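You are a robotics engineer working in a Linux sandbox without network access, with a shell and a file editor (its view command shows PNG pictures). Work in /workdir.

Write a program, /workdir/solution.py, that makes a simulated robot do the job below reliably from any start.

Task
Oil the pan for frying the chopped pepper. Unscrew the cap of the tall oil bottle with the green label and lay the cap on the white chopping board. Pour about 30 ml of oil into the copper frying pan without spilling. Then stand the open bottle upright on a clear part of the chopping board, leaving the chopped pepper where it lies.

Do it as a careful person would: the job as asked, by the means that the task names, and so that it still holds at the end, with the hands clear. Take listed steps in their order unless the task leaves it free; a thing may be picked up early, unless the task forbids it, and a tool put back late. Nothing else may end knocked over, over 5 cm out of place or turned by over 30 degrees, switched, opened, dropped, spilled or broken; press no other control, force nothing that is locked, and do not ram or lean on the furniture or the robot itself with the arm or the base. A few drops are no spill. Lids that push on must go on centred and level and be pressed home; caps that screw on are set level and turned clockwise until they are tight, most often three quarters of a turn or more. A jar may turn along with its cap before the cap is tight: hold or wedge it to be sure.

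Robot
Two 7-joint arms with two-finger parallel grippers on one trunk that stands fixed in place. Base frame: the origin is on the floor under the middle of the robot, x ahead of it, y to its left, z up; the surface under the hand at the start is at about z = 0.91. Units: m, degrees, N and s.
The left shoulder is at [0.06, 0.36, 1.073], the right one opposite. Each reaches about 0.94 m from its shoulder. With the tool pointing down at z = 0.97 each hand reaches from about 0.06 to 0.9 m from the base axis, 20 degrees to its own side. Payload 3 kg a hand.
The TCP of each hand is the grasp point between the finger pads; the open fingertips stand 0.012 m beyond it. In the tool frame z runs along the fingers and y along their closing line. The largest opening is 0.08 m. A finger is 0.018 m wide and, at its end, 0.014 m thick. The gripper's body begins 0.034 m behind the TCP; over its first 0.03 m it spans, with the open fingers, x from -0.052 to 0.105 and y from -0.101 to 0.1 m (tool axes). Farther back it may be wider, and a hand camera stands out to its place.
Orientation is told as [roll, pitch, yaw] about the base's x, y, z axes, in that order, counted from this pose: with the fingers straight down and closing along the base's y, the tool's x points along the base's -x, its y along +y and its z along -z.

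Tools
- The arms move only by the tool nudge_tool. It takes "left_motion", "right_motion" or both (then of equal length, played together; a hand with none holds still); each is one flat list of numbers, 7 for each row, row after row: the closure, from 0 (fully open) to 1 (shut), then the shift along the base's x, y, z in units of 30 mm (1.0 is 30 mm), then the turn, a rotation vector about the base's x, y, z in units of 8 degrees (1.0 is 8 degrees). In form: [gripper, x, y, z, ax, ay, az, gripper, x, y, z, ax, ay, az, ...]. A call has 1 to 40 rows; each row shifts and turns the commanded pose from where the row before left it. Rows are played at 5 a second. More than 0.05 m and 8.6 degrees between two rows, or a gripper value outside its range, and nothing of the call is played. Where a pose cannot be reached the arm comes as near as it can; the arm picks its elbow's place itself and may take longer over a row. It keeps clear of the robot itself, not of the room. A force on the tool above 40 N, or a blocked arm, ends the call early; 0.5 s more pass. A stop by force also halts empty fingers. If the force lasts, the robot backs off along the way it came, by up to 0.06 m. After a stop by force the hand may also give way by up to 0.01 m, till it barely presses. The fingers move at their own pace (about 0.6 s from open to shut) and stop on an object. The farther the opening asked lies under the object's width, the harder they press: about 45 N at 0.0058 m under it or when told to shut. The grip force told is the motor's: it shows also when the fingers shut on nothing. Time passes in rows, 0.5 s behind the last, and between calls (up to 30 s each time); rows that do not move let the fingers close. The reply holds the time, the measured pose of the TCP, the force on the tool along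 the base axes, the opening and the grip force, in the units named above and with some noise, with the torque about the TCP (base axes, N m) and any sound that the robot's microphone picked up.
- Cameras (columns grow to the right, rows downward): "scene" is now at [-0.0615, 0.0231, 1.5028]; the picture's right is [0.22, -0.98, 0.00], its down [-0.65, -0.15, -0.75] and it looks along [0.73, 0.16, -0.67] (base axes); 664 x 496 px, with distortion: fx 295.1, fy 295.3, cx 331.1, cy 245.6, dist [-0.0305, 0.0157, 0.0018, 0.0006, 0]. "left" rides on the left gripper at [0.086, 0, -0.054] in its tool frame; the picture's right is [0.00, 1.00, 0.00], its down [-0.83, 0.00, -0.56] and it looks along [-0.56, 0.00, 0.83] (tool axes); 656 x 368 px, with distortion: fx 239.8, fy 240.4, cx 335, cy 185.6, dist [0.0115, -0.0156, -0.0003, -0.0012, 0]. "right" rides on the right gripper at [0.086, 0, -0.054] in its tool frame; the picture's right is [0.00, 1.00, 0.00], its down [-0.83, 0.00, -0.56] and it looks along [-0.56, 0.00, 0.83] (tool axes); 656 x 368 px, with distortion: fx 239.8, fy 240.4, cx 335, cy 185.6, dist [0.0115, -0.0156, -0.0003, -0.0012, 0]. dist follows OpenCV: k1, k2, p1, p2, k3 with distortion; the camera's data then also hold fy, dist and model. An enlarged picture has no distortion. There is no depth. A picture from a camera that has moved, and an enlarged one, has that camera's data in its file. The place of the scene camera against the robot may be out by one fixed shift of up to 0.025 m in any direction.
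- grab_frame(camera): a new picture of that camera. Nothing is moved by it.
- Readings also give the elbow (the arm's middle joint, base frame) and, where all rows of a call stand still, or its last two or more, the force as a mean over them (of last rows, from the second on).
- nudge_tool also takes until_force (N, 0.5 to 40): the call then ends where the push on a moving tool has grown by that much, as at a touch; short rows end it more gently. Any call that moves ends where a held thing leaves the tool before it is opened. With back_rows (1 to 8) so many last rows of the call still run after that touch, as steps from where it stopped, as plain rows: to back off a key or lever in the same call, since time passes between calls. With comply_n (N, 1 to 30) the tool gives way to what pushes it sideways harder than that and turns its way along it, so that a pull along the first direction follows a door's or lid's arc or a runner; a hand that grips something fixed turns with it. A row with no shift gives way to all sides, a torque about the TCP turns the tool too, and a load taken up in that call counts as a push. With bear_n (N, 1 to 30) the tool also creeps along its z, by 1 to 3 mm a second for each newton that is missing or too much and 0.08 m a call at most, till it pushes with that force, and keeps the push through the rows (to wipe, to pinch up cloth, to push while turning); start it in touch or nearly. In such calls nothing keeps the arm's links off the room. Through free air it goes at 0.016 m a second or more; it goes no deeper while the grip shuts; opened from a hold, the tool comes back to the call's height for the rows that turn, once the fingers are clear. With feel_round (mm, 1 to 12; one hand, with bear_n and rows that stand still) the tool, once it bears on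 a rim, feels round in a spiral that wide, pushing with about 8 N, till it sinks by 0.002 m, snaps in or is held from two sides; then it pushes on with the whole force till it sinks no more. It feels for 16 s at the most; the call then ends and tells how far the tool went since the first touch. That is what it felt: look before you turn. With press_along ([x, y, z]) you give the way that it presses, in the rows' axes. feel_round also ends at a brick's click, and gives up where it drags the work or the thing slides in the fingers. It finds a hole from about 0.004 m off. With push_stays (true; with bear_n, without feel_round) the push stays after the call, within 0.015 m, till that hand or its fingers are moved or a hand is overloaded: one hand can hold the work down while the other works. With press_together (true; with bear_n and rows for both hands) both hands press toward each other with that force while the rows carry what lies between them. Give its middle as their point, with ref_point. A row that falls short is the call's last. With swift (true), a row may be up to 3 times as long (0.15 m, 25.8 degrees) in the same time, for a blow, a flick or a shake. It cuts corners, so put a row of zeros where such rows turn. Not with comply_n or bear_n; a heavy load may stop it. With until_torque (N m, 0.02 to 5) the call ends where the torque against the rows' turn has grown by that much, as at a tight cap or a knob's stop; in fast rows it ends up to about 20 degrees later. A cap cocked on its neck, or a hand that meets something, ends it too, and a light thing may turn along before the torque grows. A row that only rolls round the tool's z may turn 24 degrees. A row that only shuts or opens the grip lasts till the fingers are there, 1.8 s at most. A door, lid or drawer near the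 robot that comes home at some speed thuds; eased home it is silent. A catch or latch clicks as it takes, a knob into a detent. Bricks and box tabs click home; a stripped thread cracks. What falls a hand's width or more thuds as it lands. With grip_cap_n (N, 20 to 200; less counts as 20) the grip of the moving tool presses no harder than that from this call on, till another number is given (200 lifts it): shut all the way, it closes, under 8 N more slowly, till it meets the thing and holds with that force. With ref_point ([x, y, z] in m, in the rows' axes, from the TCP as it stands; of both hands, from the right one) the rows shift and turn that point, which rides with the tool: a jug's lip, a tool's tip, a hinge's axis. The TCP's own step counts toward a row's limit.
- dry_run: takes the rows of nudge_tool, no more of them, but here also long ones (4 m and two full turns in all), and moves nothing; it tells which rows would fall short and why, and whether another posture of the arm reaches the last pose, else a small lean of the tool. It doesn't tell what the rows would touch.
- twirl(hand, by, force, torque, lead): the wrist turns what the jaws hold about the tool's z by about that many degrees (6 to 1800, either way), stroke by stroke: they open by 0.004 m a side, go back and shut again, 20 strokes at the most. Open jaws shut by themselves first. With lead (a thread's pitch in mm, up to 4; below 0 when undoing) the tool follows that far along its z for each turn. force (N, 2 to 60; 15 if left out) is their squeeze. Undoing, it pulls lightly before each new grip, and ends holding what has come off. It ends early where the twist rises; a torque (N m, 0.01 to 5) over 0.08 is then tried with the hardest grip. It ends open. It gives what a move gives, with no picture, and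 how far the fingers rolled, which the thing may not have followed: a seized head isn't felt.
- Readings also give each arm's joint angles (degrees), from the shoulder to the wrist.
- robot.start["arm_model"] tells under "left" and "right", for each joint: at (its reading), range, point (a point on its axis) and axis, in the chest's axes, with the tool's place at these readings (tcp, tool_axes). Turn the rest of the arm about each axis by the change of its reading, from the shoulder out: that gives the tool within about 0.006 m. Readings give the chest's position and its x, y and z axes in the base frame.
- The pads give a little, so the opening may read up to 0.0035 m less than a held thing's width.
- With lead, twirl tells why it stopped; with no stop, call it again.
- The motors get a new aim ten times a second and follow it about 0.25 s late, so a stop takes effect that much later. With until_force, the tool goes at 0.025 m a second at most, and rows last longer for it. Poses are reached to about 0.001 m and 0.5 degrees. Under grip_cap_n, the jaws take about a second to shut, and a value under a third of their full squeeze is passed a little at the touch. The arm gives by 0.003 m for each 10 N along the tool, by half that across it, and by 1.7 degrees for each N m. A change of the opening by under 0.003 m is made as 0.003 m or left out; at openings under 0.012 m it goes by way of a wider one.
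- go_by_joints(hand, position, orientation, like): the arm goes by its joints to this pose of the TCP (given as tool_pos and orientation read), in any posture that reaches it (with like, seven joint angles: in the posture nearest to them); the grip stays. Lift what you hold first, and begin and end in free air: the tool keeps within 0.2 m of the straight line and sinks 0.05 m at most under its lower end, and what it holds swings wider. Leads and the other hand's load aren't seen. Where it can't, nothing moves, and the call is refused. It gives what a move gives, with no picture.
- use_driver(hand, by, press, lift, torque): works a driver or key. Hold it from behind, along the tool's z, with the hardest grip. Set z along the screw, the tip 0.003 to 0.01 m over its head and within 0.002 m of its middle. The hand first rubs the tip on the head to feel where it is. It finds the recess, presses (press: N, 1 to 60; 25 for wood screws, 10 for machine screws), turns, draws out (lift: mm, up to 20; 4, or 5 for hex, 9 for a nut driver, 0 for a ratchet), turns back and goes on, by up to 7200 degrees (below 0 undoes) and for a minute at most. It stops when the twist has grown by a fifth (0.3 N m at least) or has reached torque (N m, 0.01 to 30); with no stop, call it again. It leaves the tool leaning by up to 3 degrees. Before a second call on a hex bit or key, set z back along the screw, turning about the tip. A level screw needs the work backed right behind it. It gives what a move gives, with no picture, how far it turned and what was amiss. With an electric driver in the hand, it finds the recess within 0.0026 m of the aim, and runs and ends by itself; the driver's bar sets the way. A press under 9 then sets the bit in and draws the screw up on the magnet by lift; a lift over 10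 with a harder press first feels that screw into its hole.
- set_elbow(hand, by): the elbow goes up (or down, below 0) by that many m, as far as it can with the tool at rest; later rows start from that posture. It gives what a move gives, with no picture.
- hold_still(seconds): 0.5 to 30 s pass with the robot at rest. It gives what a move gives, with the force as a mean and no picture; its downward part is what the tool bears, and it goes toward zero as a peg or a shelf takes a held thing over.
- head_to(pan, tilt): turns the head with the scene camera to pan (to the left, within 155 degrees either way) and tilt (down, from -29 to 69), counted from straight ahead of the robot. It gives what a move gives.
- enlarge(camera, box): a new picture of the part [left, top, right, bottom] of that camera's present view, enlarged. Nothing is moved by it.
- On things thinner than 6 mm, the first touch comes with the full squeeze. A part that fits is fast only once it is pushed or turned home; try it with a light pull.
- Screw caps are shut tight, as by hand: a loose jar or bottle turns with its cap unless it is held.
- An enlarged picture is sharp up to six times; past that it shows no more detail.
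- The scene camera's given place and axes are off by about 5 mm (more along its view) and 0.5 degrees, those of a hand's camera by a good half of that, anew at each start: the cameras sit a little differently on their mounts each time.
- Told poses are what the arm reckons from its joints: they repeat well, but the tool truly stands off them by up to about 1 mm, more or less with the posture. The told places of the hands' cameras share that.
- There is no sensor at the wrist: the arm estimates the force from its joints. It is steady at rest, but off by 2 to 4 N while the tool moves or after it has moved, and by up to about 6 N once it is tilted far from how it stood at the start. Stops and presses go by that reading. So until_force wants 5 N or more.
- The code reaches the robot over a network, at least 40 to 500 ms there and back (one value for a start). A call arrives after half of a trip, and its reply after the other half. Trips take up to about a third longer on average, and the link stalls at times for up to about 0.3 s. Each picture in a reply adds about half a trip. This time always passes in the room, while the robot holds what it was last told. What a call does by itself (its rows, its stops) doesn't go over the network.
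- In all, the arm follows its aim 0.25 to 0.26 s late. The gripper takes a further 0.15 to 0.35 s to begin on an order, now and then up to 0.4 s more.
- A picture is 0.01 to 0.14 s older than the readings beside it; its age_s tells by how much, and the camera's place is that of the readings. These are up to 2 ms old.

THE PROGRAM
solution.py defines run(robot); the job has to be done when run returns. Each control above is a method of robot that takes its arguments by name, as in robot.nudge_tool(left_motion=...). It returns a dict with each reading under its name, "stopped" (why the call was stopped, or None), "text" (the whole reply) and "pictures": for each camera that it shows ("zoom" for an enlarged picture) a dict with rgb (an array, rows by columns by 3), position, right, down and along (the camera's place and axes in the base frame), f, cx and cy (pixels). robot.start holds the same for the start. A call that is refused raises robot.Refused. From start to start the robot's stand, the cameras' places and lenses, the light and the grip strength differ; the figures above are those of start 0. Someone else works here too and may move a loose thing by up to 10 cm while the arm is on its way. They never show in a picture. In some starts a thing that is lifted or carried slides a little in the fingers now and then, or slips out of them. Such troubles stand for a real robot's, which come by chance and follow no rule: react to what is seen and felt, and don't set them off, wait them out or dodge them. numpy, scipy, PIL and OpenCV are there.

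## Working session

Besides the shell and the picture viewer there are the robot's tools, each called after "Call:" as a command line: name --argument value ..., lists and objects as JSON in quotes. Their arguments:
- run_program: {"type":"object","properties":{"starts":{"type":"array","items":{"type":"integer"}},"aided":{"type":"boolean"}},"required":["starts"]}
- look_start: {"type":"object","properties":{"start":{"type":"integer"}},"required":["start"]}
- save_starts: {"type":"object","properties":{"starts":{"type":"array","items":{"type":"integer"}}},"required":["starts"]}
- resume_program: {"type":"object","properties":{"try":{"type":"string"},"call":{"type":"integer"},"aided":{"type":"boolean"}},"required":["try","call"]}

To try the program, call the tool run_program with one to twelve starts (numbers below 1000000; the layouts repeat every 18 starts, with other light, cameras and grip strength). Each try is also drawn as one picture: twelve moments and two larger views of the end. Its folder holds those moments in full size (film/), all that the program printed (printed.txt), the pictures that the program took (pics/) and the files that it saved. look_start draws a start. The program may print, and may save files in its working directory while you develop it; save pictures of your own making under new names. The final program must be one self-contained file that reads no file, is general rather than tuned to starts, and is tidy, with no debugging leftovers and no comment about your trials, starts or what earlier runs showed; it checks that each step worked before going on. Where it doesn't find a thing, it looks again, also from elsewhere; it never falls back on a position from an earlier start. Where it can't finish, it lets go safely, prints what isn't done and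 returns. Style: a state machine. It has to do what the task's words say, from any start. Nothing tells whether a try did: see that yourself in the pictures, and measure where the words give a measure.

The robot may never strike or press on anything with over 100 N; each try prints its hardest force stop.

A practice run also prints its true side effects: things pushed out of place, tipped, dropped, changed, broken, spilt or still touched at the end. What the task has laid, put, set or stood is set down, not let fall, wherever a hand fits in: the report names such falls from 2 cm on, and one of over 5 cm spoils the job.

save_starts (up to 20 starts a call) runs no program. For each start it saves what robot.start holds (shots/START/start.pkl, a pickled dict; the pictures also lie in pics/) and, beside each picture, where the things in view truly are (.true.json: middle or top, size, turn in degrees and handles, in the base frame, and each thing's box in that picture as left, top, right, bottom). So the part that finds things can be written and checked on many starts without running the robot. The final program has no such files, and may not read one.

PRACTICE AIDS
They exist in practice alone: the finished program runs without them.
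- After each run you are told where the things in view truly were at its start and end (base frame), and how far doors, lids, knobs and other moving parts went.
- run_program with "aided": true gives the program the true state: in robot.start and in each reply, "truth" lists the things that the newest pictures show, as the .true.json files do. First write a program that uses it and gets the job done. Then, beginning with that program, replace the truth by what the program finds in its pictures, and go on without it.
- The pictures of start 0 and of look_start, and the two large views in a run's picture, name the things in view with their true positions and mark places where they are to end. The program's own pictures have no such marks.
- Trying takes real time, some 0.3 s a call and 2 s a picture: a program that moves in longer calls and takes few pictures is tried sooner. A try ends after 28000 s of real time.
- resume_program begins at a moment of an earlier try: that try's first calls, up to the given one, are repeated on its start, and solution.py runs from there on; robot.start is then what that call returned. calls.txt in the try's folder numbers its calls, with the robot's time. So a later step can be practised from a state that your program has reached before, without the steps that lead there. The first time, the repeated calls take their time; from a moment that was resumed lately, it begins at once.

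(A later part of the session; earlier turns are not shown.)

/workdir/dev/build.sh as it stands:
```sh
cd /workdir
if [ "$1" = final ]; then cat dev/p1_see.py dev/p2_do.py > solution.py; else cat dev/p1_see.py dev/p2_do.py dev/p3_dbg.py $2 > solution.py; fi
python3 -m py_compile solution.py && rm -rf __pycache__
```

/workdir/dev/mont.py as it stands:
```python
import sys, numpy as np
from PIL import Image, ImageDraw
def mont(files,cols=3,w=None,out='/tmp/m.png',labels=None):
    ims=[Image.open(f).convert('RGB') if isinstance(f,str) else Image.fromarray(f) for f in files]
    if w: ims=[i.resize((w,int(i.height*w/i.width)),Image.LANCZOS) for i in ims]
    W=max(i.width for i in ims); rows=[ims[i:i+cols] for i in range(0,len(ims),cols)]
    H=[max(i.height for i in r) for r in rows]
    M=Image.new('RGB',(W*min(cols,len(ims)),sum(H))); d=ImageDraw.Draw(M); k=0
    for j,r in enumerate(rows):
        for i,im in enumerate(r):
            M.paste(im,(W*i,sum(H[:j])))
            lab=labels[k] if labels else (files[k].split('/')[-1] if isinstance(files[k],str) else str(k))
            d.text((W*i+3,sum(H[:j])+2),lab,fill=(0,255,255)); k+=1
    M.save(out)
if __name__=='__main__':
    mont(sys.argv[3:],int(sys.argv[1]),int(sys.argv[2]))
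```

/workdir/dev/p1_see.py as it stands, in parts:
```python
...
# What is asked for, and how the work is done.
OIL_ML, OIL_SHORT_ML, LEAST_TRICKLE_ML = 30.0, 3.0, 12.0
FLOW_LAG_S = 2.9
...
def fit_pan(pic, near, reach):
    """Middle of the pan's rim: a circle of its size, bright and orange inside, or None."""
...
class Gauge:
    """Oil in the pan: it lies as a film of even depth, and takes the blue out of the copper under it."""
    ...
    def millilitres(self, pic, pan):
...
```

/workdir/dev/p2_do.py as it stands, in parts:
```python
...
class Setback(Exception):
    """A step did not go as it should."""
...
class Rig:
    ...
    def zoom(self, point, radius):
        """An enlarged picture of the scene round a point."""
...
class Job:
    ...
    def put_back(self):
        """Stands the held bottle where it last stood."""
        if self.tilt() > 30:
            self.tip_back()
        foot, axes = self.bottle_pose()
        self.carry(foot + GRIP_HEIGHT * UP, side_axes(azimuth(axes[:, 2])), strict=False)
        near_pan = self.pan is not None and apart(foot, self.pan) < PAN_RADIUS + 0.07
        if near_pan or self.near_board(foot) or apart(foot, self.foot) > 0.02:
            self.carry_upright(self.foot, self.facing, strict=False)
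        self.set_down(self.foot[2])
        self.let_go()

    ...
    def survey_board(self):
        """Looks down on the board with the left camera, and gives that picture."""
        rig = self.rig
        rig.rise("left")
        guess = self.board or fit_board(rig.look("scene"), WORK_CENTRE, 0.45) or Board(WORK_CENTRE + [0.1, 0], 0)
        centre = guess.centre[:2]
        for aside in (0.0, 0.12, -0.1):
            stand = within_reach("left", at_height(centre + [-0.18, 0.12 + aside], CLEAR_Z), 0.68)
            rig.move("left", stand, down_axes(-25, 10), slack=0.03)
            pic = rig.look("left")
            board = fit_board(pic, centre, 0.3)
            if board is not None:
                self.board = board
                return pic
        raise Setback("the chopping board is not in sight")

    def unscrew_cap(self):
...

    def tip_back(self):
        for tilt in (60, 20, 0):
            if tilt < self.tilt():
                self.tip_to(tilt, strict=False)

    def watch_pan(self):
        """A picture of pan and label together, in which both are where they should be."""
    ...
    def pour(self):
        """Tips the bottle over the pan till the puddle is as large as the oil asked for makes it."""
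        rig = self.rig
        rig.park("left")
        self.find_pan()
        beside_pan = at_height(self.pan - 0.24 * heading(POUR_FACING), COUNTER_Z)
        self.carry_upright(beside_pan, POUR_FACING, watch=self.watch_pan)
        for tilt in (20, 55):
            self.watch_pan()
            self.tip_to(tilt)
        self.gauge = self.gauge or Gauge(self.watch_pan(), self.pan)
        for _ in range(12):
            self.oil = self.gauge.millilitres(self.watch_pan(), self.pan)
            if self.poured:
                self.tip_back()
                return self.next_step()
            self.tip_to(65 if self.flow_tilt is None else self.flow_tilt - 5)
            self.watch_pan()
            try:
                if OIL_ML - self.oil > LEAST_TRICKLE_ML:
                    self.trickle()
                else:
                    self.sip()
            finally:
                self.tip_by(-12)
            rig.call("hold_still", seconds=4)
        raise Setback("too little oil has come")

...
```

Call:
run_program --starts '[11,12,13,14,15,16,17,19,20,21,22,23]' --aided true

```text
start 11: the program ran to its end; ended at 158 s after 91 calls; force stops 0; side effects: oil is still touched; picture: runs/044_start11/film.png
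truly, at the start (base frame, m): olive oil bottle middle [0.575, -0.15, 1.054], turned -90.0 degrees; frying pan middle [0.555, 0.347, 0.953], turned -90.0 degrees; chopping board top [0.86, -0.07, 0.919], turned -88.0 degrees; lid middle [0.575, -0.15, 1.191], turned -90.0 degrees
truly, at the end (base frame, m): olive oil bottle middle [0.534, -0.085, 1.054], turned -89.0 degrees; frying pan middle [0.555, 0.347, 0.953], turned -90.0 degrees; chopping board top [0.86, -0.07, 0.919], turned -88.0 degrees; top drawer unit drawer middle [0.641, -0.119, 0.785], slid to 0.0 (shut 0.0, open 0.475); lid middle [0.776, 0.072, 0.929], turned -122.0 degrees; pepper seed middle [0.819, -0.076, 0.919], turned 66.0 degrees; jalapeno piece middle [0.821, -0.085, 0.922], turned -92.0 degrees; jalapeno piece middle [0.826, -0.087, 0.927], turned -87.0 degrees; jalapeno piece middle [0.826, -0.072, 0.922], turned -94.0 degrees; jalapeno piece middle [0.82, -0.015, 0.92], turned -90.0 degrees; jalapeno piece middle [0.83, -0.079, 0.922], turned -91.0 degrees; jalapeno piece middle [0.833, -0.054, 0.922], turned -88.0 degrees; jalapeno piece middle [0.836, -0.063, 0.927], turned -91.0 degrees; jalapeno piece middle [0.837, -0.07, 0.922], turned -89.0 degrees; pepper seed middle [0.834, -0.042, 0.919], turned 20.0 degrees; jalapeno piece middle [0.84, -0.077, 0.926], turned -90.0 degrees
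truly, parts that move: top drawer unit drawer slides from 0 (shut) to 475 (open) mm: 0 at the start, 0 to 0 on the way, 0 at the end
DROP at [0.737 0.087 1.135]
SOUND 54 lay_cap heard: thud
at call 55 LAY_CAP: the cap is not in the left hand.

reached POUR

start 12: the program ran to its end; ended at 157 s after 89 calls; force stops 0; side effects: oil is still touched; picture: runs/044_start12/film.png
truly, at the start (base frame, m): olive oil bottle middle [0.525, -0.15, 1.054], turned -90.0 degrees; frying pan middle [0.505, 0.347, 0.953], turned -90.0 degrees; chopping board top [0.81, -0.07, 0.919], turned -88.0 degrees; lid middle [0.525, -0.15, 1.191], turned -90.0 degrees
truly, at the end (base frame, m): olive oil bottle middle [0.494, -0.124, 1.055], turned -90.0 degrees; frying pan middle [0.505, 0.347, 0.953], turned -90.0 degrees; chopping board top [0.81, -0.07, 0.919], turned -88.0 degrees; top drawer unit drawer middle [0.591, -0.119, 0.785], slid to 0.0 (shut 0.0, open 0.475); jalapeno piece middle [0.756, -0.118, 0.922], turned -93.0 degrees; jalapeno piece middle [0.756, -0.11, 0.922], turned -85.0 degrees; jalapeno piece middle [0.761, -0.126, 0.921], turned -91.0 degrees; jalapeno piece middle [0.762, -0.13, 0.923], turned -91.0 degrees; jalapeno piece middle [0.765, -0.113, 0.922], turned -88.0 degrees; jalapeno piece middle [0.765, -0.138, 0.922], turned -91.0 degrees; jalapeno piece middle [0.766, -0.096, 0.928], turned -124.0 degrees; jalapeno piece middle [0.767, -0.094, 0.922], turned -90.0 degrees; jalapeno piece middle [0.771, -0.111, 0.928], turned -113.0 degrees; jalapeno piece middle [0.772, -0.118, 0.921], turned -93.0 degrees; jalapeno piece middle [0.772, -0.103, 0.925], turned -78.0 degrees; jalapeno piece middle [0.774, -0.12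, 0.926], turned -82.0 degrees
truly, parts that move: top drawer unit drawer slides from 0 (shut) to 475 (open) mm: 0 at the start, 0 to 0 on the way, 0 at the end; second drawer unit drawer slides from 0 (shut) to 475 (open) mm: 0 at the start, 0 to 0 on the way, 0 at the end
DROP at [0.688 0.093 1.135]
SOUND 52 lay_cap heard: thud
at call 53 LAY_CAP: the cap is not in the left hand.

reached POUR

start 13: the program ran to its end; ended at 149 s after 78 calls; force stops 0; side effects: oil is still touched; picture: runs/044_start13/film.png
truly, at the start (base frame, m): olive oil bottle middle [0.525, -0.1, 1.054], turned -90.0 degrees; frying pan middle [0.505, 0.397, 0.953], turned -90.0 degrees; chopping board top [0.81, -0.02, 0.919], turned -88.0 degrees; lid middle [0.525, -0.1, 1.191], turned -90.0 degrees
truly, at the end (base frame, m): olive oil bottle middle [0.524, -0.1, 1.054], turned -89.0 degrees; frying pan middle [0.505, 0.397, 0.953], turned -90.0 degrees; chopping board top [0.81, -0.02, 0.919], turned -88.0 degrees; top drawer unit drawer middle [0.591, -0.069, 0.785], slid to 0.0 (shut 0.0, open 0.475); jalapeno piece middle [0.756, -0.068, 0.922], turned -93.0 degrees; jalapeno piece middle [0.756, -0.06, 0.922], turned -85.0 degrees; jalapeno piece middle [0.761, -0.076, 0.921], turned -91.0 degrees; jalapeno piece middle [0.762, -0.08, 0.923], turned -91.0 degrees; jalapeno piece middle [0.765, -0.088, 0.922], turned -91.0 degrees; jalapeno piece middle [0.765, -0.063, 0.922], turned -88.0 degrees; jalapeno piece middle [0.766, -0.046, 0.928], turned -124.0 degrees; jalapeno piece middle [0.771, -0.061, 0.928], turned -113.0 degrees; jalapeno piece middle [0.767, -0.044, 0.922], turned -90.0 degrees; jalapeno piece middle [0.772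, -0.068, 0.921], turned -93.0 degrees; jalapeno piece middle [0.774, -0.07, 0.926], turned -82.0 degrees; jalapeno piece middle [0.772, -0.053, 0.926], turned -78.0 degrees
truly, parts that move: top drawer unit drawer slides from 0 (shut) to 475 (open) mm: 0 at the start, 0 to 0 on the way, 0 at the end
DROP at [0.687 0.136 1.136]
SOUND 41 lay_cap heard: thud
at call 42 LAY_CAP: the cap is not in the left hand.

reached POUR

start 14: the program ran to its end; ended at 156 s after 89 calls; force stops 0; side effects: oil is still touched; picture: runs/044_start14/film.png
truly, at the start (base frame, m): olive oil bottle middle [0.575, -0.15, 1.054], turned -90.0 degrees; frying pan middle [0.555, 0.347, 0.953], turned -90.0 degrees; chopping board top [0.86, -0.07, 0.919], turned -88.0 degrees; lid middle [0.575, -0.15, 1.191], turned -90.0 degrees
truly, at the end (base frame, m): olive oil bottle middle [0.529, -0.09, 1.055], turned -90.0 degrees; frying pan middle [0.555, 0.347, 0.953], turned -90.0 degrees; chopping board top [0.86, -0.07, 0.919], turned -88.0 degrees; top drawer unit drawer middle [0.641, -0.12, 0.785], slid to 0.0 (shut 0.0, open 0.475); jalapeno piece middle [0.816, -0.096, 0.928], turned -124.0 degrees; jalapeno piece middle [0.817, -0.095, 0.922], turned -90.0 degrees; pepper seed middle [0.819, -0.076, 0.919], turned 66.0 degrees; jalapeno piece middle [0.821, -0.085, 0.922], turned -92.0 degrees; jalapeno piece middle [0.826, -0.087, 0.927], turned -87.0 degrees; lid middle [0.778, 0.074, 0.929], turned -124.0 degrees; jalapeno piece middle [0.826, -0.073, 0.922], turned -94.0 degrees; jalapeno piece middle [0.829, -0.089, 0.922], turned -90.0 degrees; jalapeno piece middle [0.83, -0.079, 0.922], turned -91.0 degrees; jalapeno piece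 middle [0.82, -0.016, 0.92], turned -90.0 degrees; jalapeno piece middle [0.833, -0.095, 0.924], turned -77.0 degrees; jalapeno piece middle [0.833, -0.054, 0.922], turned -88.0 degrees
truly, parts that move: top drawer unit drawer slides from 0 (shut) to 475 (open) mm: 0 at the start, 0 to 0 on the way, 0 at the end; second drawer unit drawer slides from 0 (shut) to 475 (open) mm: 0 at the start, 0 to 0 on the way, 0 at the end
DROP at [0.737 0.092 1.136]
at call 53 LAY_CAP: the cap is not in the left hand.

reached POUR

start 15: the program ran to its end; ended at 211 s after 91 calls; force stops 0; side effects: oil is still touched; picture: runs/044_start15/film.png
truly, at the start (base frame, m): olive oil bottle middle [0.575, -0.15, 1.054], turned -90.0 degrees; frying pan middle [0.555, 0.347, 0.953], turned -90.0 degrees; chopping board top [0.86, -0.07, 0.919], turned -88.0 degrees; lid middle [0.575, -0.15, 1.191], turned -90.0 degrees
truly, at the end (base frame, m): olive oil bottle middle [0.528, -0.09, 1.055], turned -89.0 degrees; frying pan middle [0.555, 0.347, 0.953], turned -90.0 degrees; chopping board top [0.86, -0.07, 0.919], turned -88.0 degrees; top drawer unit drawer middle [0.641, -0.12, 0.785], slid to 0.0 (shut 0.0, open 0.475); jalapeno piece middle [0.816, -0.096, 0.928], turned -124.0 degrees; jalapeno piece middle [0.817, -0.095, 0.922], turned -90.0 degrees; lid middle [0.773, 0.071, 0.929], turned -123.0 degrees; pepper seed middle [0.819, -0.076, 0.919], turned 66.0 degrees; jalapeno piece middle [0.821, -0.085, 0.922], turned -92.0 degrees; jalapeno piece middle [0.826, -0.087, 0.927], turned -87.0 degrees; jalapeno piece middle [0.826, -0.073, 0.922], turned -94.0 degrees; jalapeno piece middle [0.829, -0.089, 0.922], turned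 -90.0 degrees; jalapeno piece middle [0.83, -0.079, 0.922], turned -91.0 degrees; jalapeno piece middle [0.82, -0.016, 0.92], turned -90.0 degrees; jalapeno piece middle [0.833, -0.095, 0.924], turned -77.0 degrees; jalapeno piece middle [0.833, -0.054, 0.922], turned -88.0 degrees
truly, parts that move: top drawer unit drawer slides from 0 (shut) to 475 (open) mm: 0 at the start, 0 to 0 on the way, 0 at the end; second drawer unit drawer slides from 0 (shut) to 475 (open) mm: 0 at the start, 0 to 0 on the way, 0 at the end
DROP at [0.736 0.087 1.135]
SOUND 54 lay_cap heard: thud
at call 55 LAY_CAP: the cap is not in the left hand.

reached POUR

start 16: the program ran to its end; ended at 221 s after 113 calls; force stops 0; side effects: oil is still touched; picture: runs/044_start16/film.png
truly, at the start (base frame, m): olive oil bottle middle [0.575, -0.15, 1.054], turned -90.0 degrees; frying pan middle [0.555, 0.347, 0.953], turned -90.0 degrees; chopping board top [0.86, -0.07, 0.919], turned -88.0 degrees; lid middle [0.575, -0.15, 1.191], turned -90.0 degrees
truly, at the end (base frame, m): olive oil bottle middle [0.527, -0.09, 1.054], turned -90.0 degrees; frying pan middle [0.555, 0.347, 0.953], turned -90.0 degrees; chopping board top [0.86, -0.07, 0.919], turned -88.0 degrees; top drawer unit drawer middle [0.641, -0.119, 0.785], slid to 0.0 (shut 0.0, open 0.475); jalapeno piece middle [0.816, -0.096, 0.928], turned -124.0 degrees; jalapeno piece middle [0.817, -0.094, 0.922], turned -90.0 degrees; lid middle [0.771, 0.075, 0.929], turned -124.0 degrees; pepper seed middle [0.819, -0.076, 0.919], turned 66.0 degrees; jalapeno piece middle [0.822, -0.103, 0.926], turned -78.0 degrees; jalapeno piece middle [0.821, -0.085, 0.922], turned -92.0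 degrees; jalapeno piece middle [0.826, -0.087, 0.927], turned -87.0 degrees; jalapeno piece middle [0.826, -0.072, 0.922], turned -94.0 degrees; jalapeno piece middle [0.829, -0.089, 0.922], turned -90.0 degrees; jalapeno piece middle [0.83, -0.079, 0.922], turned -91.0 degrees; jalapeno piece middle [0.82, -0.015, 0.92], turned -90.0 degrees; jalapeno piece middle [0.833, -0.094, 0.924], turned -77.0 degrees
truly, parts that move: top drawer unit drawer slides from 0 (shut) to 475 (open) mm: 0 at the start, 0 to 0 on the way, 0 at the end
DROP at [0.734 0.093 1.135]
SOUND 52 lay_cap heard: thud
at call 53 LAY_CAP: the cap is not in the left hand.
at call 77 LAY_CAP: the left hand was stopped: stopped in row 8 (left hand): the held thing left the tool; the commanded pose is now the measured one.

reached POUR

start 17: the program ran to its end; ended at 173 s after 89 calls; force stops 0; side effects: oil is still touched; picture: runs/044_start17/film.png
truly, at the start (base frame, m): olive oil bottle middle [0.575, -0.15, 1.054], turned -90.0 degrees; frying pan middle [0.555, 0.347, 0.953], turned -90.0 degrees; chopping board top [0.86, -0.07, 0.919], turned -88.0 degrees; lid middle [0.575, -0.15, 1.191], turned -90.0 degrees
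truly, at the end (base frame, m): olive oil bottle middle [0.523, -0.094, 1.055], turned -90.0 degrees; frying pan middle [0.555, 0.347, 0.953], turned -90.0 degrees; chopping board top [0.86, -0.07, 0.919], turned -88.0 degrees; top drawer unit drawer middle [0.641, -0.119, 0.785], slid to 0.0 (shut 0.0, open 0.475); jalapeno piece middle [0.816, -0.096, 0.928], turned -124.0 degrees; jalapeno piece middle [0.817, -0.094, 0.922], turned -90.0 degrees; pepper seed middle [0.819, -0.076, 0.919], turned 66.0 degrees; jalapeno piece middle [0.821, -0.085, 0.922], turned -92.0 degrees; jalapeno piece middle [0.826, -0.087, 0.927], turned -87.0 degrees; lid middle [0.775, 0.075, 0.929], turned -124.0 degrees; jalapeno piece middle [0.826, -0.072, 0.922], turned -94.0 degrees; jalapeno piece middle [0.829, -0.089, 0.922], turned -90.0 degrees; jalapeno piece middle [0.83, -0.079, 0.922], turned -91.0 degrees; jalapeno piece middle [0.833, -0.094, 0.924], turned -77.0 degrees; jalapeno piece middle [0.82, -0.015, 0.92], turned -90.0 degrees; jalapeno piece middle [0.836, -0.063, 0.927], turned -91.0 degrees
truly, parts that move: top drawer unit drawer slides from 0 (shut) to 475 (open) mm: 0 at the start, 0 to 0 on the way, 0 at the end; second drawer unit drawer slides from 0 (shut) to 475 (open) mm: 0 at the start, 0 to 0 on the way, 0 at the end
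DROP at [0.738 0.091 1.136]
SOUND 52 lay_cap heard: thud
at call 53 LAY_CAP: the cap is not in the left hand.

reached POUR

start 19: the program ran to its end; ended at 178 s after 76 calls; force stops 0; side effects: oil is still touched; picture: runs/044_start19/film.png
truly, at the start (base frame, m): olive oil bottle middle [0.525, -0.1, 1.054], turned -90.0 degrees; frying pan middle [0.505, 0.397, 0.953], turned -90.0 degrees; chopping board top [0.81, -0.02, 0.919], turned -88.0 degrees; lid middle [0.525, -0.1, 1.191], turned -90.0 degrees
truly, at the end (base frame, m): olive oil bottle middle [0.524, -0.1, 1.054], turned -90.0 degrees; frying pan middle [0.505, 0.397, 0.953], turned -90.0 degrees; chopping board top [0.81, -0.02, 0.919], turned -88.0 degrees; top drawer unit drawer middle [0.591, -0.07, 0.785], slid to 0.0 (shut 0.0, open 0.475); jalapeno piece middle [0.756, -0.068, 0.922], turned -93.0 degrees; jalapeno piece middle [0.756, -0.06, 0.922], turned -85.0 degrees; jalapeno piece middle [0.761, -0.076, 0.921], turned -91.0 degrees; jalapeno piece middle [0.762, -0.081, 0.923], turned -91.0 degrees; jalapeno piece middle [0.765, -0.088, 0.922], turned -91.0 degrees; jalapeno piece middle [0.765, -0.063, 0.922], turned -88.0 degrees; jalapeno piece middle [0.766, -0.046, 0.928], turned -124.0 degrees; jalapeno piece middle [0.771, -0.062, 0.928], turned -113.0 degrees; jalapeno piece middle [0.767, -0.045, 0.922], turned -90.0 degrees; jalapeno piece middle [0.772, -0.068, 0.921], turned -93.0 degrees; jalapeno piece middle [0.774, -0.07, 0.926], turned -82.0 degrees; jalapeno piece middle [0.772, -0.053, 0.926], turned -78.0 degrees
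truly, parts that move: top drawer unit drawer slides from 0 (shut) to 475 (open) mm: 0 at the start, 0 to 0 on the way, 0 at the end
DROP at [0.689 0.137 1.135]
SOUND 39 lay_cap heard: thud
at call 40 LAY_CAP: the cap is not in the left hand.

reached POUR

start 20: the program ran to its end; ended at 164 s after 89 calls; force stops 0; side effects: oil is still touched; picture: runs/044_start20/film.png
truly, at the start (base frame, m): olive oil bottle middle [0.575, -0.15, 1.054], turned -90.0 degrees; frying pan middle [0.555, 0.347, 0.953], turned -90.0 degrees; chopping board top [0.86, -0.07, 0.919], turned -88.0 degrees; lid middle [0.575, -0.15, 1.191], turned -90.0 degrees
truly, at the end (base frame, m): olive oil bottle middle [0.523, -0.095, 1.055], turned -89.0 degrees; frying pan middle [0.555, 0.347, 0.953], turned -90.0 degrees; chopping board top [0.86, -0.07, 0.919], turned -88.0 degrees; top drawer unit drawer middle [0.641, -0.119, 0.785], slid to 0.0 (shut 0.0, open 0.475); jalapeno piece middle [0.816, -0.096, 0.928], turned -124.0 degrees; jalapeno piece middle [0.817, -0.094, 0.922], turned -90.0 degrees; pepper seed middle [0.819, -0.076, 0.919], turned 66.0 degrees; jalapeno piece middle [0.822, -0.103, 0.926], turned -78.0 degrees; jalapeno piece middle [0.821, -0.085, 0.922], turned -92.0 degrees; lid middle [0.775, 0.071, 0.929], turned -124.0 degrees; jalapeno piece middle [0.826, -0.087, 0.927], turned -87.0 degrees; jalapeno piece middle [0.826, -0.072, 0.922], turned -94.0 degrees; jalapeno piece middle [0.829, -0.089, 0.922], turned -90.0 degrees; jalapeno piece middle [0.83, -0.079, 0.922], turned -91.0 degrees; jalapeno piece middle [0.833, -0.114, 0.932], turned -87.0 degrees; jalapeno piece middle [0.82, -0.015, 0.92], turned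 -90.0 degrees
truly, parts that move: top drawer unit drawer slides from 0 (shut) to 475 (open) mm: 0 at the start, 0 to 0 on the way, 0 at the end; second drawer unit drawer slides from 0 (shut) to 475 (open) mm: 0 at the start, 0 to 0 on the way, 0 at the end
DROP at [0.736 0.086 1.136]
SOUND 52 lay_cap heard: thud
at call 53 LAY_CAP: the cap is not in the left hand.

reached POUR

start 21: the program ran to its end; ended at 172 s after 87 calls; force stops 0; side effects: oil is still touched; picture: runs/044_start21/film.png
truly, at the start (base frame, m): olive oil bottle middle [0.525, -0.15, 1.054], turned -90.0 degrees; frying pan middle [0.505, 0.347, 0.953], turned -90.0 degrees; chopping board top [0.81, -0.07, 0.919], turned -88.0 degrees; lid middle [0.525, -0.15, 1.191], turned -90.0 degrees
truly, at the end (base frame, m): olive oil bottle middle [0.496, -0.124, 1.054], turned -89.0 degrees; frying pan middle [0.505, 0.347, 0.953], turned -90.0 degrees; chopping board top [0.81, -0.07, 0.919], turned -88.0 degrees; top drawer unit drawer middle [0.591, -0.119, 0.785], slid to 0.0 (shut 0.0, open 0.475); jalapeno piece middle [0.756, -0.118, 0.922], turned -93.0 degrees; jalapeno piece middle [0.756, -0.11, 0.922], turned -85.0 degrees; jalapeno piece middle [0.761, -0.126, 0.921], turned -91.0 degrees; jalapeno piece middle [0.762, -0.13, 0.923], turned -91.0 degrees; jalapeno piece middle [0.765, -0.113, 0.922], turned -88.0 degrees; jalapeno piece middle [0.765, -0.138, 0.922], turned -91.0 degrees; jalapeno piece middle [0.766, -0.096, 0.928], turned -124.0 degrees; jalapeno piece middle [0.767, -0.094, 0.922], turned -90.0 degrees; jalapeno piece middle [0.771, -0.111, 0.928], turned -113.0 degrees; jalapeno piece middle [0.772, -0.103,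 0.926], turned -78.0 degrees; jalapeno piece middle [0.772, -0.118, 0.921], turned -93.0 degrees; jalapeno piece middle [0.774, -0.12, 0.926], turned -82.0 degrees
truly, parts that move: top drawer unit drawer slides from 0 (shut) to 475 (open) mm: 0 at the start, 0 to 0 on the way, 0 at the end; second drawer unit drawer slides from 0 (shut) to 475 (open) mm: 0 at the start, 0 to 0 on the way, 0 at the end
DROP at [0.693 0.094 1.136]
SOUND 50 lay_cap heard: thud
at call 51 LAY_CAP: the cap is not in the left hand.

reached POUR

start 22: the program ran to its end; ended at 149 s after 78 calls; force stops 0; side effects: oil is still touched; picture: runs/044_start22/film.png
truly, at the start (base frame, m): olive oil bottle middle [0.525, -0.1, 1.054], turned -90.0 degrees; frying pan middle [0.505, 0.397, 0.953], turned -90.0 degrees; chopping board top [0.81, -0.02, 0.919], turned -88.0 degrees; lid middle [0.525, -0.1, 1.191], turned -90.0 degrees
truly, at the end (base frame, m): olive oil bottle middle [0.524, -0.1, 1.054], turned -90.0 degrees; frying pan middle [0.505, 0.397, 0.953], turned -90.0 degrees; chopping board top [0.81, -0.02, 0.919], turned -88.0 degrees; top drawer unit drawer middle [0.591, -0.069, 0.785], slid to 0.0 (shut 0.0, open 0.475); jalapeno piece middle [0.756, -0.068, 0.922], turned -93.0 degrees; jalapeno piece middle [0.756, -0.06, 0.922], turned -85.0 degrees; jalapeno piece middle [0.761, -0.076, 0.921], turned -91.0 degrees; jalapeno piece middle [0.762, -0.08, 0.923], turned -91.0 degrees; jalapeno piece middle [0.765, -0.088, 0.922], turned -91.0 degrees; jalapeno piece middle [0.765, -0.063, 0.922], turned -88.0 degrees; jalapeno piece middle [0.766, -0.046, 0.928], turned -124.0 degrees; jalapeno piece middle [0.771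, -0.061, 0.928], turned -113.0 degrees; jalapeno piece middle [0.767, -0.044, 0.922], turned -90.0 degrees; jalapeno piece middle [0.772, -0.068, 0.921], turned -93.0 degrees; jalapeno piece middle [0.774, -0.07, 0.926], turned -82.0 degrees; jalapeno piece middle [0.772, -0.053, 0.926], turned -78.0 degrees
truly, parts that move: top drawer unit drawer slides from 0 (shut) to 475 (open) mm: 0 at the start, 0 to 0 on the way, 0 at the end
DROP at [0.683 0.142 1.135]
SOUND 41 lay_cap heard: thud
at call 42 LAY_CAP: the cap is not in the left hand.

reached POUR

start 23: the program ran to its end; ended at 157 s after 89 calls; force stops 0; side effects: oil is still touched; picture: runs/044_start23/film.png
truly, at the start (base frame, m): olive oil bottle middle [0.575, -0.15, 1.054], turned -90.0 degrees; frying pan middle [0.555, 0.347, 0.953], turned -90.0 degrees; chopping board top [0.86, -0.07, 0.919], turned -88.0 degrees; lid middle [0.575, -0.15, 1.191], turned -90.0 degrees
truly, at the end (base frame, m): olive oil bottle middle [0.524, -0.095, 1.055], turned -90.0 degrees; frying pan middle [0.555, 0.347, 0.953], turned -90.0 degrees; chopping board top [0.86, -0.07, 0.919], turned -88.0 degrees; top drawer unit drawer middle [0.641, -0.12, 0.785], slid to 0.0 (shut 0.0, open 0.475); jalapeno piece middle [0.816, -0.096, 0.928], turned -124.0 degrees; jalapeno piece middle [0.817, -0.095, 0.922], turned -90.0 degrees; jalapeno piece middle [0.821, -0.111, 0.928], turned -113.0 degrees; pepper seed middle [0.819, -0.076, 0.919], turned 66.0 degrees; jalapeno piece middle [0.822, -0.103, 0.926], turned -79.0 degrees; jalapeno piece middle [0.821, -0.085, 0.922], turned -92.0 degrees; jalapeno piece middle [0.826, -0.087, 0.927], turned -87.0 degrees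; jalapeno piece middle [0.826, -0.112, 0.922], turned -90.0 degrees; jalapeno piece middle [0.826, -0.073, 0.922], turned -94.0 degrees; lid middle [0.774, 0.078, 0.929], turned -112.0 degrees; jalapeno piece middle [0.829, -0.089, 0.922], turned -90.0 degrees; jalapeno piece middle [0.83, -0.079, 0.922], turned -91.0 degrees
truly, parts that move: top drawer unit drawer slides from 0 (shut) to 475 (open) mm: 0 at the start, 0 to 0 on the way, 0 at the end
DROP at [0.742 0.092 1.135]
SOUND 52 lay_cap heard: thud
at call 53 LAY_CAP: the cap is not in the left hand.

reached POUR
```

```bash
cd /workdir; python3 - <<'EOF'
p='dev/p2_do.py'; s=open(p).read()
def rep(a,b,n=1):
    global s
    assert s.count(a)==n,(s.count(a),a)
    s=s.replace(a,b)
rep('''        if self.tilt() > 30:
            self.tip_back()
''','''        self.tip_back()
''',2)
rep('''    def tip_back(self):
        for tilt in (60, 20, 0):
''','''    def tip_back(self):
        """Brings the bottle upright beside the pan, if it is tipped over it."""
        if self.pan is None or self.tilt() < 30:
            return
        for tilt in (60, 20, 0):
''')
rep('''                if OIL_ML - self.oil > LEAST_TRICKLE_ML:''','''                if self.flow_tilt is None or OIL_ML - self.oil > LEAST_TRICKLE_ML:''')
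rep('''        raise Setback("the chopping board is not in sight")
''','''        raise Setback("the chopping board is not in sight")
''')
open(p,'w').write(s)
p='dev/p1_see.py'; s=open(p).read()
rep('''OIL_ML, OIL_SHORT_ML, LEAST_TRICKLE_ML = 30.0, 3.0, 12.0''','''OIL_ML, OIL_SHORT_ML, LEAST_TRICKLE_ML = 30.0, 2.0, 12.0''')
open(p,'w').write(s)
EOF
sh dev/build.sh final; awk 'length>120{print FILENAME": "FNR": "length}' solution.py; python3 -m pyflakes solution.py 2>&1 | head; python3 - <<'EOF'
import re,ast
s=open('/workdir/solution.py').read(); t=ast.parse(s)
names=set()
for n in ast.walk(t):
    if isinstance(n,(ast.FunctionDef,ast.ClassDef)): names.add(n.name)
for n in t.body:
    if isinstance(n,ast.Assign):
        for x in ast.walk(n.targets[0]):
            if isinstance(x,ast.Name): names.add(x.id)
print([n for n in names if len(re.findall(r'\b'+n+r'\b',s))<2])
EOF
grep -n "open(\|truth\|pickle\|start [0-9]" solution.py; wc -l solution.py
```

```text
python3.13: No module named pyflakes
['unscrew_cap', 'recover', 'find_cap', 'regrip', 'stand_bottle', 'lay_cap', 'find_bottle', 'grasp_bottle']
1040 solution.py
```

Call:
run_program --starts '[1000,1001,1002,1003,1004,1005,1006,1007,1008,1009,1010,1011]'

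```text
start 1000: the program ran to its end; ended at 267 s after 232 calls; force stops 0; side effects: none; picture: runs/045_start1000/film.png
truly, at the start (base frame, m): olive oil bottle middle [0.525, -0.1, 1.054], turned -90.0 degrees; frying pan middle [0.505, 0.397, 0.953], turned -90.0 degrees; chopping board top [0.81, -0.02, 0.919], turned -88.0 degrees; lid middle [0.525, -0.1, 1.191], turned -90.0 degrees
truly, at the end (base frame, m): olive oil bottle middle [0.728, 0.033, 1.063], turned -106.0 degrees; frying pan middle [0.505, 0.397, 0.953], turned -90.0 degrees; chopping board top [0.81, -0.02, 0.919], turned -88.0 degrees; front left burner cap middle [0.5, -0.598, 0.935], turned -90.0 degrees
truly, parts that move: top drawer unit drawer slides from 0 (shut) to 475 (open) mm: 0 at the start, 0 to 0 on the way, 0 at the end
Done: about 29 ml of oil are in the pan; cap and bottle are on the board.

start 1001: the program ran to its end; ended at 294 s after 229 calls; force stops 0; side effects: none; picture: runs/045_start1001/film.png
truly, at the start (base frame, m): olive oil bottle middle [0.575, -0.15, 1.054], turned -90.0 degrees; frying pan middle [0.555, 0.347, 0.953], turned -90.0 degrees; chopping board top [0.86, -0.07, 0.919], turned -88.0 degrees; lid middle [0.575, -0.15, 1.191], turned -90.0 degrees
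truly, at the end (base frame, m): olive oil bottle middle [0.782, -0.022, 1.063], turned -106.0 degrees; frying pan middle [0.555, 0.347, 0.953], turned -90.0 degrees; chopping board top [0.86, -0.07, 0.919], turned -88.0 degrees
truly, parts that move: top drawer unit drawer slides from 0 (shut) to 475 (open) mm: 0 at the start, 0 to 0 on the way, 0 at the end; second drawer unit drawer slides from 0 (shut) to 475 (open) mm: 0 at the start, 0 to 0 on the way, 0 at the end
Done: about 30 ml of oil are in the pan; cap and bottle are on the board.

start 1002: the program ran to its end; ended at 326 s after 263 calls; force stops 0; side effects: none; picture: runs/045_start1002/film.png
truly, at the start (base frame, m): olive oil bottle middle [0.525, -0.15, 1.054], turned -90.0 degrees; frying pan middle [0.505, 0.347, 0.953], turned -90.0 degrees; chopping board top [0.81, -0.07, 0.919], turned -88.0 degrees; lid middle [0.525, -0.15, 1.191], turned -90.0 degrees
truly, at the end (base frame, m): olive oil bottle middle [0.728, -0.017, 1.063], turned -105.0 degrees; frying pan middle [0.505, 0.347, 0.953], turned -90.0 degrees; chopping board top [0.81, -0.07, 0.919], turned -88.0 degrees
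truly, parts that move: top drawer unit drawer slides from 0 (shut) to 475 (open) mm: 0 at the start, 0 to 0 on the way, 0 at the end
UNSCREW_CAP: the bottle is not seen well seated in the fingers.
Done: about 30 ml of oil are in the pan; cap and bottle are on the board.

start 1003: the program ran to its end; ended at 267 s after 255 calls; force stops 0; side effects: none; picture: runs/045_start1003/film.png
truly, at the start (base frame, m): olive oil bottle middle [0.525, -0.1, 1.054], turned -90.0 degrees; frying pan middle [0.505, 0.397, 0.953], turned -90.0 degrees; chopping board top [0.81, -0.02, 0.919], turned -88.0 degrees; lid middle [0.525, -0.1, 1.191], turned -90.0 degrees
truly, at the end (base frame, m): olive oil bottle middle [0.727, 0.03, 1.063], turned -105.0 degrees; frying pan middle [0.505, 0.397, 0.953], turned -90.0 degrees; chopping board top [0.81, -0.02, 0.919], turned -88.0 degrees; front left burner cap middle [0.5, -0.598, 0.935], turned -90.0 degrees
truly, parts that move: top drawer unit drawer slides from 0 (shut) to 475 (open) mm: 0 at the start, 0 to 0 on the way, 0 at the end; second drawer unit drawer slides from 0 (shut) to 475 (open) mm: 0 at the start, 0 to 0 on the way, 0 at the end
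POUR: the bottle is not seen well seated in the fingers.
Done: about 29 ml of oil are in the pan; cap and bottle are on the board.

start 1004: the program ran to its end; ended at 283 s after 261 calls; force stops 0; side effects: none; picture: runs/045_start1004/film.png
truly, at the start (base frame, m): olive oil bottle middle [0.575, -0.15, 1.054], turned -90.0 degrees; frying pan middle [0.555, 0.347, 0.953], turned -90.0 degrees; chopping board top [0.86, -0.07, 0.919], turned -88.0 degrees; lid middle [0.575, -0.15, 1.191], turned -90.0 degrees
truly, at the end (base frame, m): olive oil bottle middle [0.78, -0.021, 1.063], turned -107.0 degrees; frying pan middle [0.555, 0.347, 0.953], turned -90.0 degrees; chopping board top [0.86, -0.07, 0.919], turned -88.0 degrees
truly, parts that move: top drawer unit drawer slides from 0 (shut) to 475 (open) mm: 0 at the start, 0 to 0 on the way, 0 at the end; second drawer unit drawer slides from 0 (shut) to 475 (open) mm: 0 at the start, 0 to 0 on the way, 0 at the end
UNSCREW_CAP: the bottle is not seen well seated in the fingers.
Done: about 31 ml of oil are in the pan; cap and bottle are on the board.

start 1005: the program ran to its end; ended at 285 s after 255 calls; force stops 0; side effects: none; picture: runs/045_start1005/film.png
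truly, at the start (base frame, m): olive oil bottle middle [0.575, -0.15, 1.054], turned -90.0 degrees; frying pan middle [0.555, 0.347, 0.953], turned -90.0 degrees; chopping board top [0.86, -0.07, 0.919], turned -88.0 degrees; lid middle [0.575, -0.15, 1.191], turned -90.0 degrees
truly, at the end (base frame, m): olive oil bottle middle [0.779, -0.017, 1.063], turned -104.0 degrees; frying pan middle [0.555, 0.347, 0.953], turned -90.0 degrees; chopping board top [0.86, -0.07, 0.919], turned -88.0 degrees
truly, parts that move: top drawer unit drawer slides from 0 (shut) to 475 (open) mm: 0 at the start, 0 to 0 on the way, 0 at the end; second drawer unit drawer slides from 0 (shut) to 475 (open) mm: 0 at the start, 0 to 0 on the way, 0 at the end
Done: about 31 ml of oil are in the pan; cap and bottle are on the board.

start 1006: the program ran to its end; ended at 280 s after 243 calls; force stops 0; side effects: none; picture: runs/045_start1006/film.png
truly, at the start (base frame, m): olive oil bottle middle [0.575, -0.15, 1.054], turned -90.0 degrees; frying pan middle [0.555, 0.347, 0.953], turned -90.0 degrees; chopping board top [0.86, -0.07, 0.919], turned -88.0 degrees; lid middle [0.575, -0.15, 1.191], turned -90.0 degrees
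truly, at the end (base frame, m): olive oil bottle middle [0.779, -0.018, 1.063], turned -105.0 degrees; frying pan middle [0.555, 0.347, 0.953], turned -90.0 degrees; chopping board top [0.86, -0.07, 0.919], turned -88.0 degrees
truly, parts that move: top drawer unit drawer slides from 0 (shut) to 475 (open) mm: 0 at the start, 0 to 0 on the way, 0 at the end
Done: about 30 ml of oil are in the pan; cap and bottle are on the board.

start 1007: the program ran to its end; ended at 279 s after 265 calls; force stops 0; side effects: none; picture: runs/045_start1007/film.png
truly, at the start (base frame, m): olive oil bottle middle [0.575, -0.15, 1.054], turned -90.0 degrees; frying pan middle [0.555, 0.347, 0.953], turned -90.0 degrees; chopping board top [0.86, -0.07, 0.919], turned -88.0 degrees; lid middle [0.575, -0.15, 1.191], turned -90.0 degrees
truly, at the end (base frame, m): olive oil bottle middle [0.777, -0.01, 1.063], turned -106.0 degrees; frying pan middle [0.555, 0.347, 0.953], turned -90.0 degrees; chopping board top [0.86, -0.07, 0.919], turned -88.0 degrees
truly, parts that move: top drawer unit drawer slides from 0 (shut) to 475 (open) mm: 0 at the start, 0 to 0 on the way, 0 at the end; second drawer unit drawer slides from 0 (shut) to 475 (open) mm: 0 at the start, 0 to 0 on the way, 0 at the end
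Done: about 41 ml of oil are in the pan; cap and bottle are on the board.

start 1008: the program ran to its end; ended at 275 s after 261 calls; force stops 0; side effects: none; picture: runs/045_start1008/film.png
truly, at the start (base frame, m): olive oil bottle middle [0.525, -0.15, 1.054], turned -90.0 degrees; frying pan middle [0.505, 0.347, 0.953], turned -90.0 degrees; chopping board top [0.81, -0.07, 0.919], turned -88.0 degrees; lid middle [0.525, -0.15, 1.191], turned -90.0 degrees
truly, at the end (base frame, m): olive oil bottle middle [0.735, -0.017, 1.063], turned -105.0 degrees; frying pan middle [0.505, 0.347, 0.953], turned -90.0 degrees; chopping board top [0.81, -0.07, 0.919], turned -88.0 degrees
truly, parts that move: top drawer unit drawer slides from 0 (shut) to 475 (open) mm: 0 at the start, 0 to 0 on the way, 0 at the end
Done: about 29 ml of oil are in the pan; cap and bottle are on the board.

start 1009: the program ran to its end; ended at 306 s after 230 calls; force stops 0; side effects: none; picture: runs/045_start1009/film.png
truly, at the start (base frame, m): olive oil bottle middle [0.525, -0.1, 1.054], turned -90.0 degrees; frying pan middle [0.505, 0.397, 0.953], turned -90.0 degrees; chopping board top [0.81, -0.02, 0.919], turned -88.0 degrees; lid middle [0.525, -0.1, 1.191], turned -90.0 degrees
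truly, at the end (base frame, m): olive oil bottle middle [0.728, 0.033, 1.063], turned -106.0 degrees; frying pan middle [0.505, 0.397, 0.953], turned -90.0 degrees; chopping board top [0.81, -0.02, 0.919], turned -88.0 degrees; front left burner cap middle [0.5, -0.598, 0.935], turned -90.0 degrees
truly, parts that move: top drawer unit drawer slides from 0 (shut) to 475 (open) mm: 0 at the start, 0 to 0 on the way, 0 at the end
Done: about 30 ml of oil are in the pan; cap and bottle are on the board.

start 1010: the program ran to its end; ended at 259 s after 245 calls; force stops 0; side effects: none; picture: runs/045_start1010/film.png
truly, at the start (base frame, m): olive oil bottle middle [0.575, -0.15, 1.054], turned -90.0 degrees; frying pan middle [0.555, 0.347, 0.953], turned -90.0 degrees; chopping board top [0.86, -0.07, 0.919], turned -88.0 degrees; lid middle [0.575, -0.15, 1.191], turned -90.0 degrees
truly, at the end (base frame, m): olive oil bottle middle [0.781, -0.013, 1.063], turned -107.0 degrees; frying pan middle [0.555, 0.347, 0.953], turned -90.0 degrees; chopping board top [0.86, -0.07, 0.919], turned -88.0 degrees
truly, parts that move: top drawer unit drawer slides from 0 (shut) to 475 (open) mm: 0 at the start, 0 to 0 on the way, 0 at the end; second drawer unit drawer slides from 0 (shut) to 475 (open) mm: 0 at the start, 0 to 0 on the way, 0 at the end
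Done: about 30 ml of oil are in the pan; cap and bottle are on the board.

start 1011: the program ran to its end; ended at 269 s after 243 calls; force stops 0; side effects: none; picture: runs/045_start1011/film.png
truly, at the start (base frame, m): olive oil bottle middle [0.525, -0.15, 1.054], turned -90.0 degrees; frying pan middle [0.505, 0.347, 0.953], turned -90.0 degrees; chopping board top [0.81, -0.07, 0.919], turned -88.0 degrees; lid middle [0.525, -0.15, 1.191], turned -90.0 degrees
truly, at the end (base frame, m): olive oil bottle middle [0.733, -0.02, 1.063], turned -106.0 degrees; frying pan middle [0.505, 0.347, 0.953], turned -90.0 degrees; chopping board top [0.81, -0.07, 0.919], turned -88.0 degrees
truly, parts that move: top drawer unit drawer slides from 0 (shut) to 475 (open) mm: 0 at the start, 0 to 0 on the way, 0 at the end
Done: about 30 ml of oil are in the pan; cap and bottle are on the board.
```

```bash
cd /workdir; cp solution.py dev/final_v1.py; ls runs/045_start1007; sed -n 1,3p runs/045_start1007/calls.txt | cut -c1-200; grep -n "hold_still" runs/045_start1007/calls.txt | cut -c1-120; ls runs/045_start1007/pics | wc -l; ls runs/045_start1007/pics/*.png | sed 's/.*\///' | sed -n '60,130p' | tr '\n' ' '; cat $(ls runs/045_start1007/pics/*zoom.json | sed -n 80p) | cut -c1-900
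```

```text
calls.txt
film
film.png
pics
printed.txt
solution.py
1 3.4 s nudge_tool
2 4.5 s head_to
3 4.6 s grab_frame
203:203 205.6 s hold_still
272
121_zoom.png 124_zoom.png 126_zoom.png 128_zoom.png 130_zoom.png 132_zoom.png 134_zoom.png 136_zoom.png 138_zoom.png 141_zoom.png 143_zoom.png 145_zoom.png 147_zoom.png 149_zoom.png 151_zoom.png 153_zoom.png 155_zoom.png 157_zoom.png 160_zoom.png 162_zoom.png 164_zoom.png 166_zoom.png 168_zoom.png 170_zoom.png 172_zoom.png 174_zoom.png 176_zoom.png 179_zoom.png 181_zoom.png 183_zoom.png 185_zoom.png 187_zoom.png 189_zoom.png 191_zoom.png 193_zoom.png 195_zoom.png 197_zoom.png 200_zoom.png 202_zoom.png 204_zoom.png 206_zoom.png 208_zoom.png 210_zoom.png 212_zoom.png 214_zoom.png 216_zoom.png 218_zoom.png 221_zoom.png 224_zoom.png 226_zoom.png 228_zoom.png 231_zoom.png 233_zoom.png 235_zoom.png 237_zoom.png 239_zoom.png 241_zoom.png 244_zoom.png 246_zoom.png 248_zoom.png 250_zoom.png 252_zoom.png 255_left.png 257_zoom.png 259_zoom.png 261_zoom.png 263_zoom.png 265_zoom.png 267_zoom.png 270_zoom.png 272_zoom.png {"position": [-0.058, 0.0152, 1.506], "right": [0.1416, -0.9899, 0.0], "down": [-0.6358, -0.091, -0.7664], "along": [0.7587, 0.1085, -0.6423], "f": 1052.1, "cx": 458.2, "cy": 270.4, "age_s": 0.104}
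```

```bash
cd /workdir; sed -n 176,206p runs/045_start1007/calls.txt | tr '\n' ';'; echo; cat > /tmp/r.py <<'EOF'
import sys,json,glob; sys.path.insert(0,'/workdir/dev')
from PIL import Image
exec(open('/workdir/dev/p1_see.py').read())
from mont import mont
d='/workdir/runs/'+sys.argv[1]
def load(f):
    j=json.load(open(f[:-4]+'.json')); p={k:(np.array(v) if isinstance(v,list) else v) for k,v in j.items()}; p['rgb']=np.array(Image.open(f).convert('RGB')); return p
fs=sorted(glob.glob(d+'/pics/*zoom.png'))
for f in fs:
    p=load(f); n=int(f.split('/')[-1][:3])
    if n>140: print(n, round(p['f']), round(p['cx']), end=' | ')
EOF
python3 /tmp/r.py 045_start1007
```

```text
176 187.3 s nudge_tool;177 187.4 s enlarge;178 188.4 s nudge_tool;179 188.5 s enlarge;180 189.4 s nudge_tool;181 189.5 s enlarge;182 190.5 s nudge_tool;183 190.6 s enlarge;184 191.5 s nudge_tool;185 191.6 s enlarge;186 192.6 s nudge_tool;187 192.7 s enlarge;188 193.6 s nudge_tool;189 193.7 s enlarge;190 194.7 s nudge_tool;191 194.8 s enlarge;192 195.7 s nudge_tool;193 195.8 s enlarge;194 196.7 s nudge_tool;195 196.8 s enlarge;196 197.7 s nudge_tool;197 197.8 s enlarge;198 198.8 s nudge_tool;199 198.9 s enlarge;200 199.8 s nudge_tool;201 199.9 s enlarge;202 201.0 s nudge_tool;203 205.6 s hold_still;204 205.6 s enlarge;205 207.5 s nudge_tool;206 207.6 s enlarge;
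141 1052 458 | 143 1052 458 | 145 1052 458 | 147 1052 458 | 149 1052 458 | 151 1052 458 | 153 1052 458 | 155 1052 458 | 157 1052 458 | 160 1052 458 | 162 1052 458 | 164 1052 458 | 166 1052 458 | 168 1052 458 | 170 1052 458 | 172 1052 458 | 174 1052 458 | 176 1052 458 | 179 1052 458 | 181 1052 458 | 183 1052 458 | 185 1052 458 | 187 1052 458 | 189 1052 458 | 191 1052 458 | 193 1052 458 | 195 1052 458 | 197 1052 458 | 200 1052 458 | 202 1052 458 | 204 1052 458 | 206 1052 458 | 208 1052 458 | 210 1052 458 | 212 1052 458 | 214 1052 458 | 216 1052 458 | 218 1052 458 | 221 1052 458 | 224 1052 458 | 226 1388 272 | 228 1386 277 | 231 1388 256 | 233 1388 239 | 235 1387 223 | 237 1397 220 | 239 1405 213 | 241 1379 185 | 244 1346 156 | 246 1314 129 | 248 1283 99 | 250 1253 71 | 252 1218 44 | 257 1211 43 | 259 1253 52 | 261 1296 58 | 263 1335 68 | 265 1377 78 | 267 1412 88 | 270 1458 96 | 272 1497 103 | 274 1531 116 | 277 1531 116 | 279 1549 116 | 291 1548 116 | 
```

```bash
cd /workdir; cat > /tmp/r.py <<'EOF'
import sys,json,glob; sys.path.insert(0,'/workdir/dev')
from PIL import Image
exec(open('/workdir/dev/p1_see.py').read())
from mont import mont
def load(f):
    j=json.load(open(f[:-4]+'.json')); p={k:(np.array(v) if isinstance(v,list) else v) for k,v in j.items()}; p['rgb']=np.array(Image.open(f).convert('RGB')); return p
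def series(run):
    d='/workdir/runs/'+run
    P=[(int(f.split('/')[-1][:3]),load(f)) for f in sorted(glob.glob(d+'/pics/*zoom.png'))]
    key=Counter((round(p['f']),round(p['cx'])) for n,p in P).most_common(1)[0][0]
    P=[(n,p) for n,p in P if (round(p['f']),round(p['cx']))==key]
    rough=fit_pan(P[0][1],np.array([0.53,0.27]),0.15); pan=fit_pan(P[0][1],rough,0.04)
    g=Gauge(P[min(8,len(P)-1)][1],pan)
    return P,[(n,round(g.millilitres(p,pan),1)) for n,p in P]
if __name__=='__main__':
    for run in sys.argv[1:]:
        P,V=series(run); print(run[-4:],len(V),[v for n,v in V if v>0])
    P,V=series(sys.argv[1]); sel=P[-9:]
    mont([p['rgb'][60:440,60:620] for n,p in sel],3,420,labels=[f"{n}: {v}" for n,v in V[-9:]])
EOF
python3 /tmp/r.py 045_start1007 045_start1000 045_start1001 045_start1002 045_start1003 045_start1004 045_start1005 045_start1006 045_start1008 045_start1009 045_start1010 045_start1011
```

```text
1007 62 [1.4, 6.2, 10.2, 13.1, 14.6, 16.6, 17.7, 18.6, 19.8, 20.7, 21.6, 22.7, 23.3, 24.2, 24.6, 24.8, 25.1, 25.4, 25.1, 25.8, 29.5, 41.1]
1000 52 [0.3, 2.6, 7.8, 12.2, 15.6, 17.7, 19.3, 21.0, 22.8, 24.2, 25.9, 28.8]
1001 44 [2.5, 7.5, 11.9, 16.2, 19.9, 23.4, 29.7]
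1002 52 [2.5, 5.9, 9.0, 11.7, 14.4, 16.5, 18.4, 20.3, 22.0, 23.7, 25.1, 26.8, 28.3, 30.9]
1003 50 [0.5, 4.4, 7.4, 10.2, 13.0, 15.7, 18.1, 20.5, 22.7, 24.5, 26.6, 30.5]
1004 49 [0.6, 3.9, 7.6, 10.8, 13.5, 16.3, 18.8, 21.3, 23.1, 25.3, 31.6]
1005 52 [1.2, 4.2, 7.4, 10.3, 13.0, 15.8, 17.9, 20.6, 22.6, 25.1, 28.6, 28.6, 28.6, 28.7, 31.8]
1006 51 [0.8, 3.2, 6.7, 9.7, 12.7, 15.0, 17.6, 19.5, 22.1, 24.7, 26.7, 31.3]
1008 61 [0.8, 3.1, 5.2, 7.6, 9.6, 11.6, 13.4, 15.1, 16.5, 17.7, 19.1, 20.6, 22.1, 23.3, 24.4, 25.5, 26.6, 27.9, 29.7]
1009 50 [5.5, 10.0, 14.3, 18.2, 21.4, 24.6, 30.2]
1010 52 [3.0, 6.2, 9.2, 12.1, 14.7, 17.3, 19.5, 21.5, 23.8, 25.9, 30.8]
1011 52 [0.1, 0.8, 5.4, 9.1, 12.0, 14.1, 16.2, 17.6, 19.2, 20.7, 22.3, 23.5, 24.7, 26.0, 27.4, 29.8]
```

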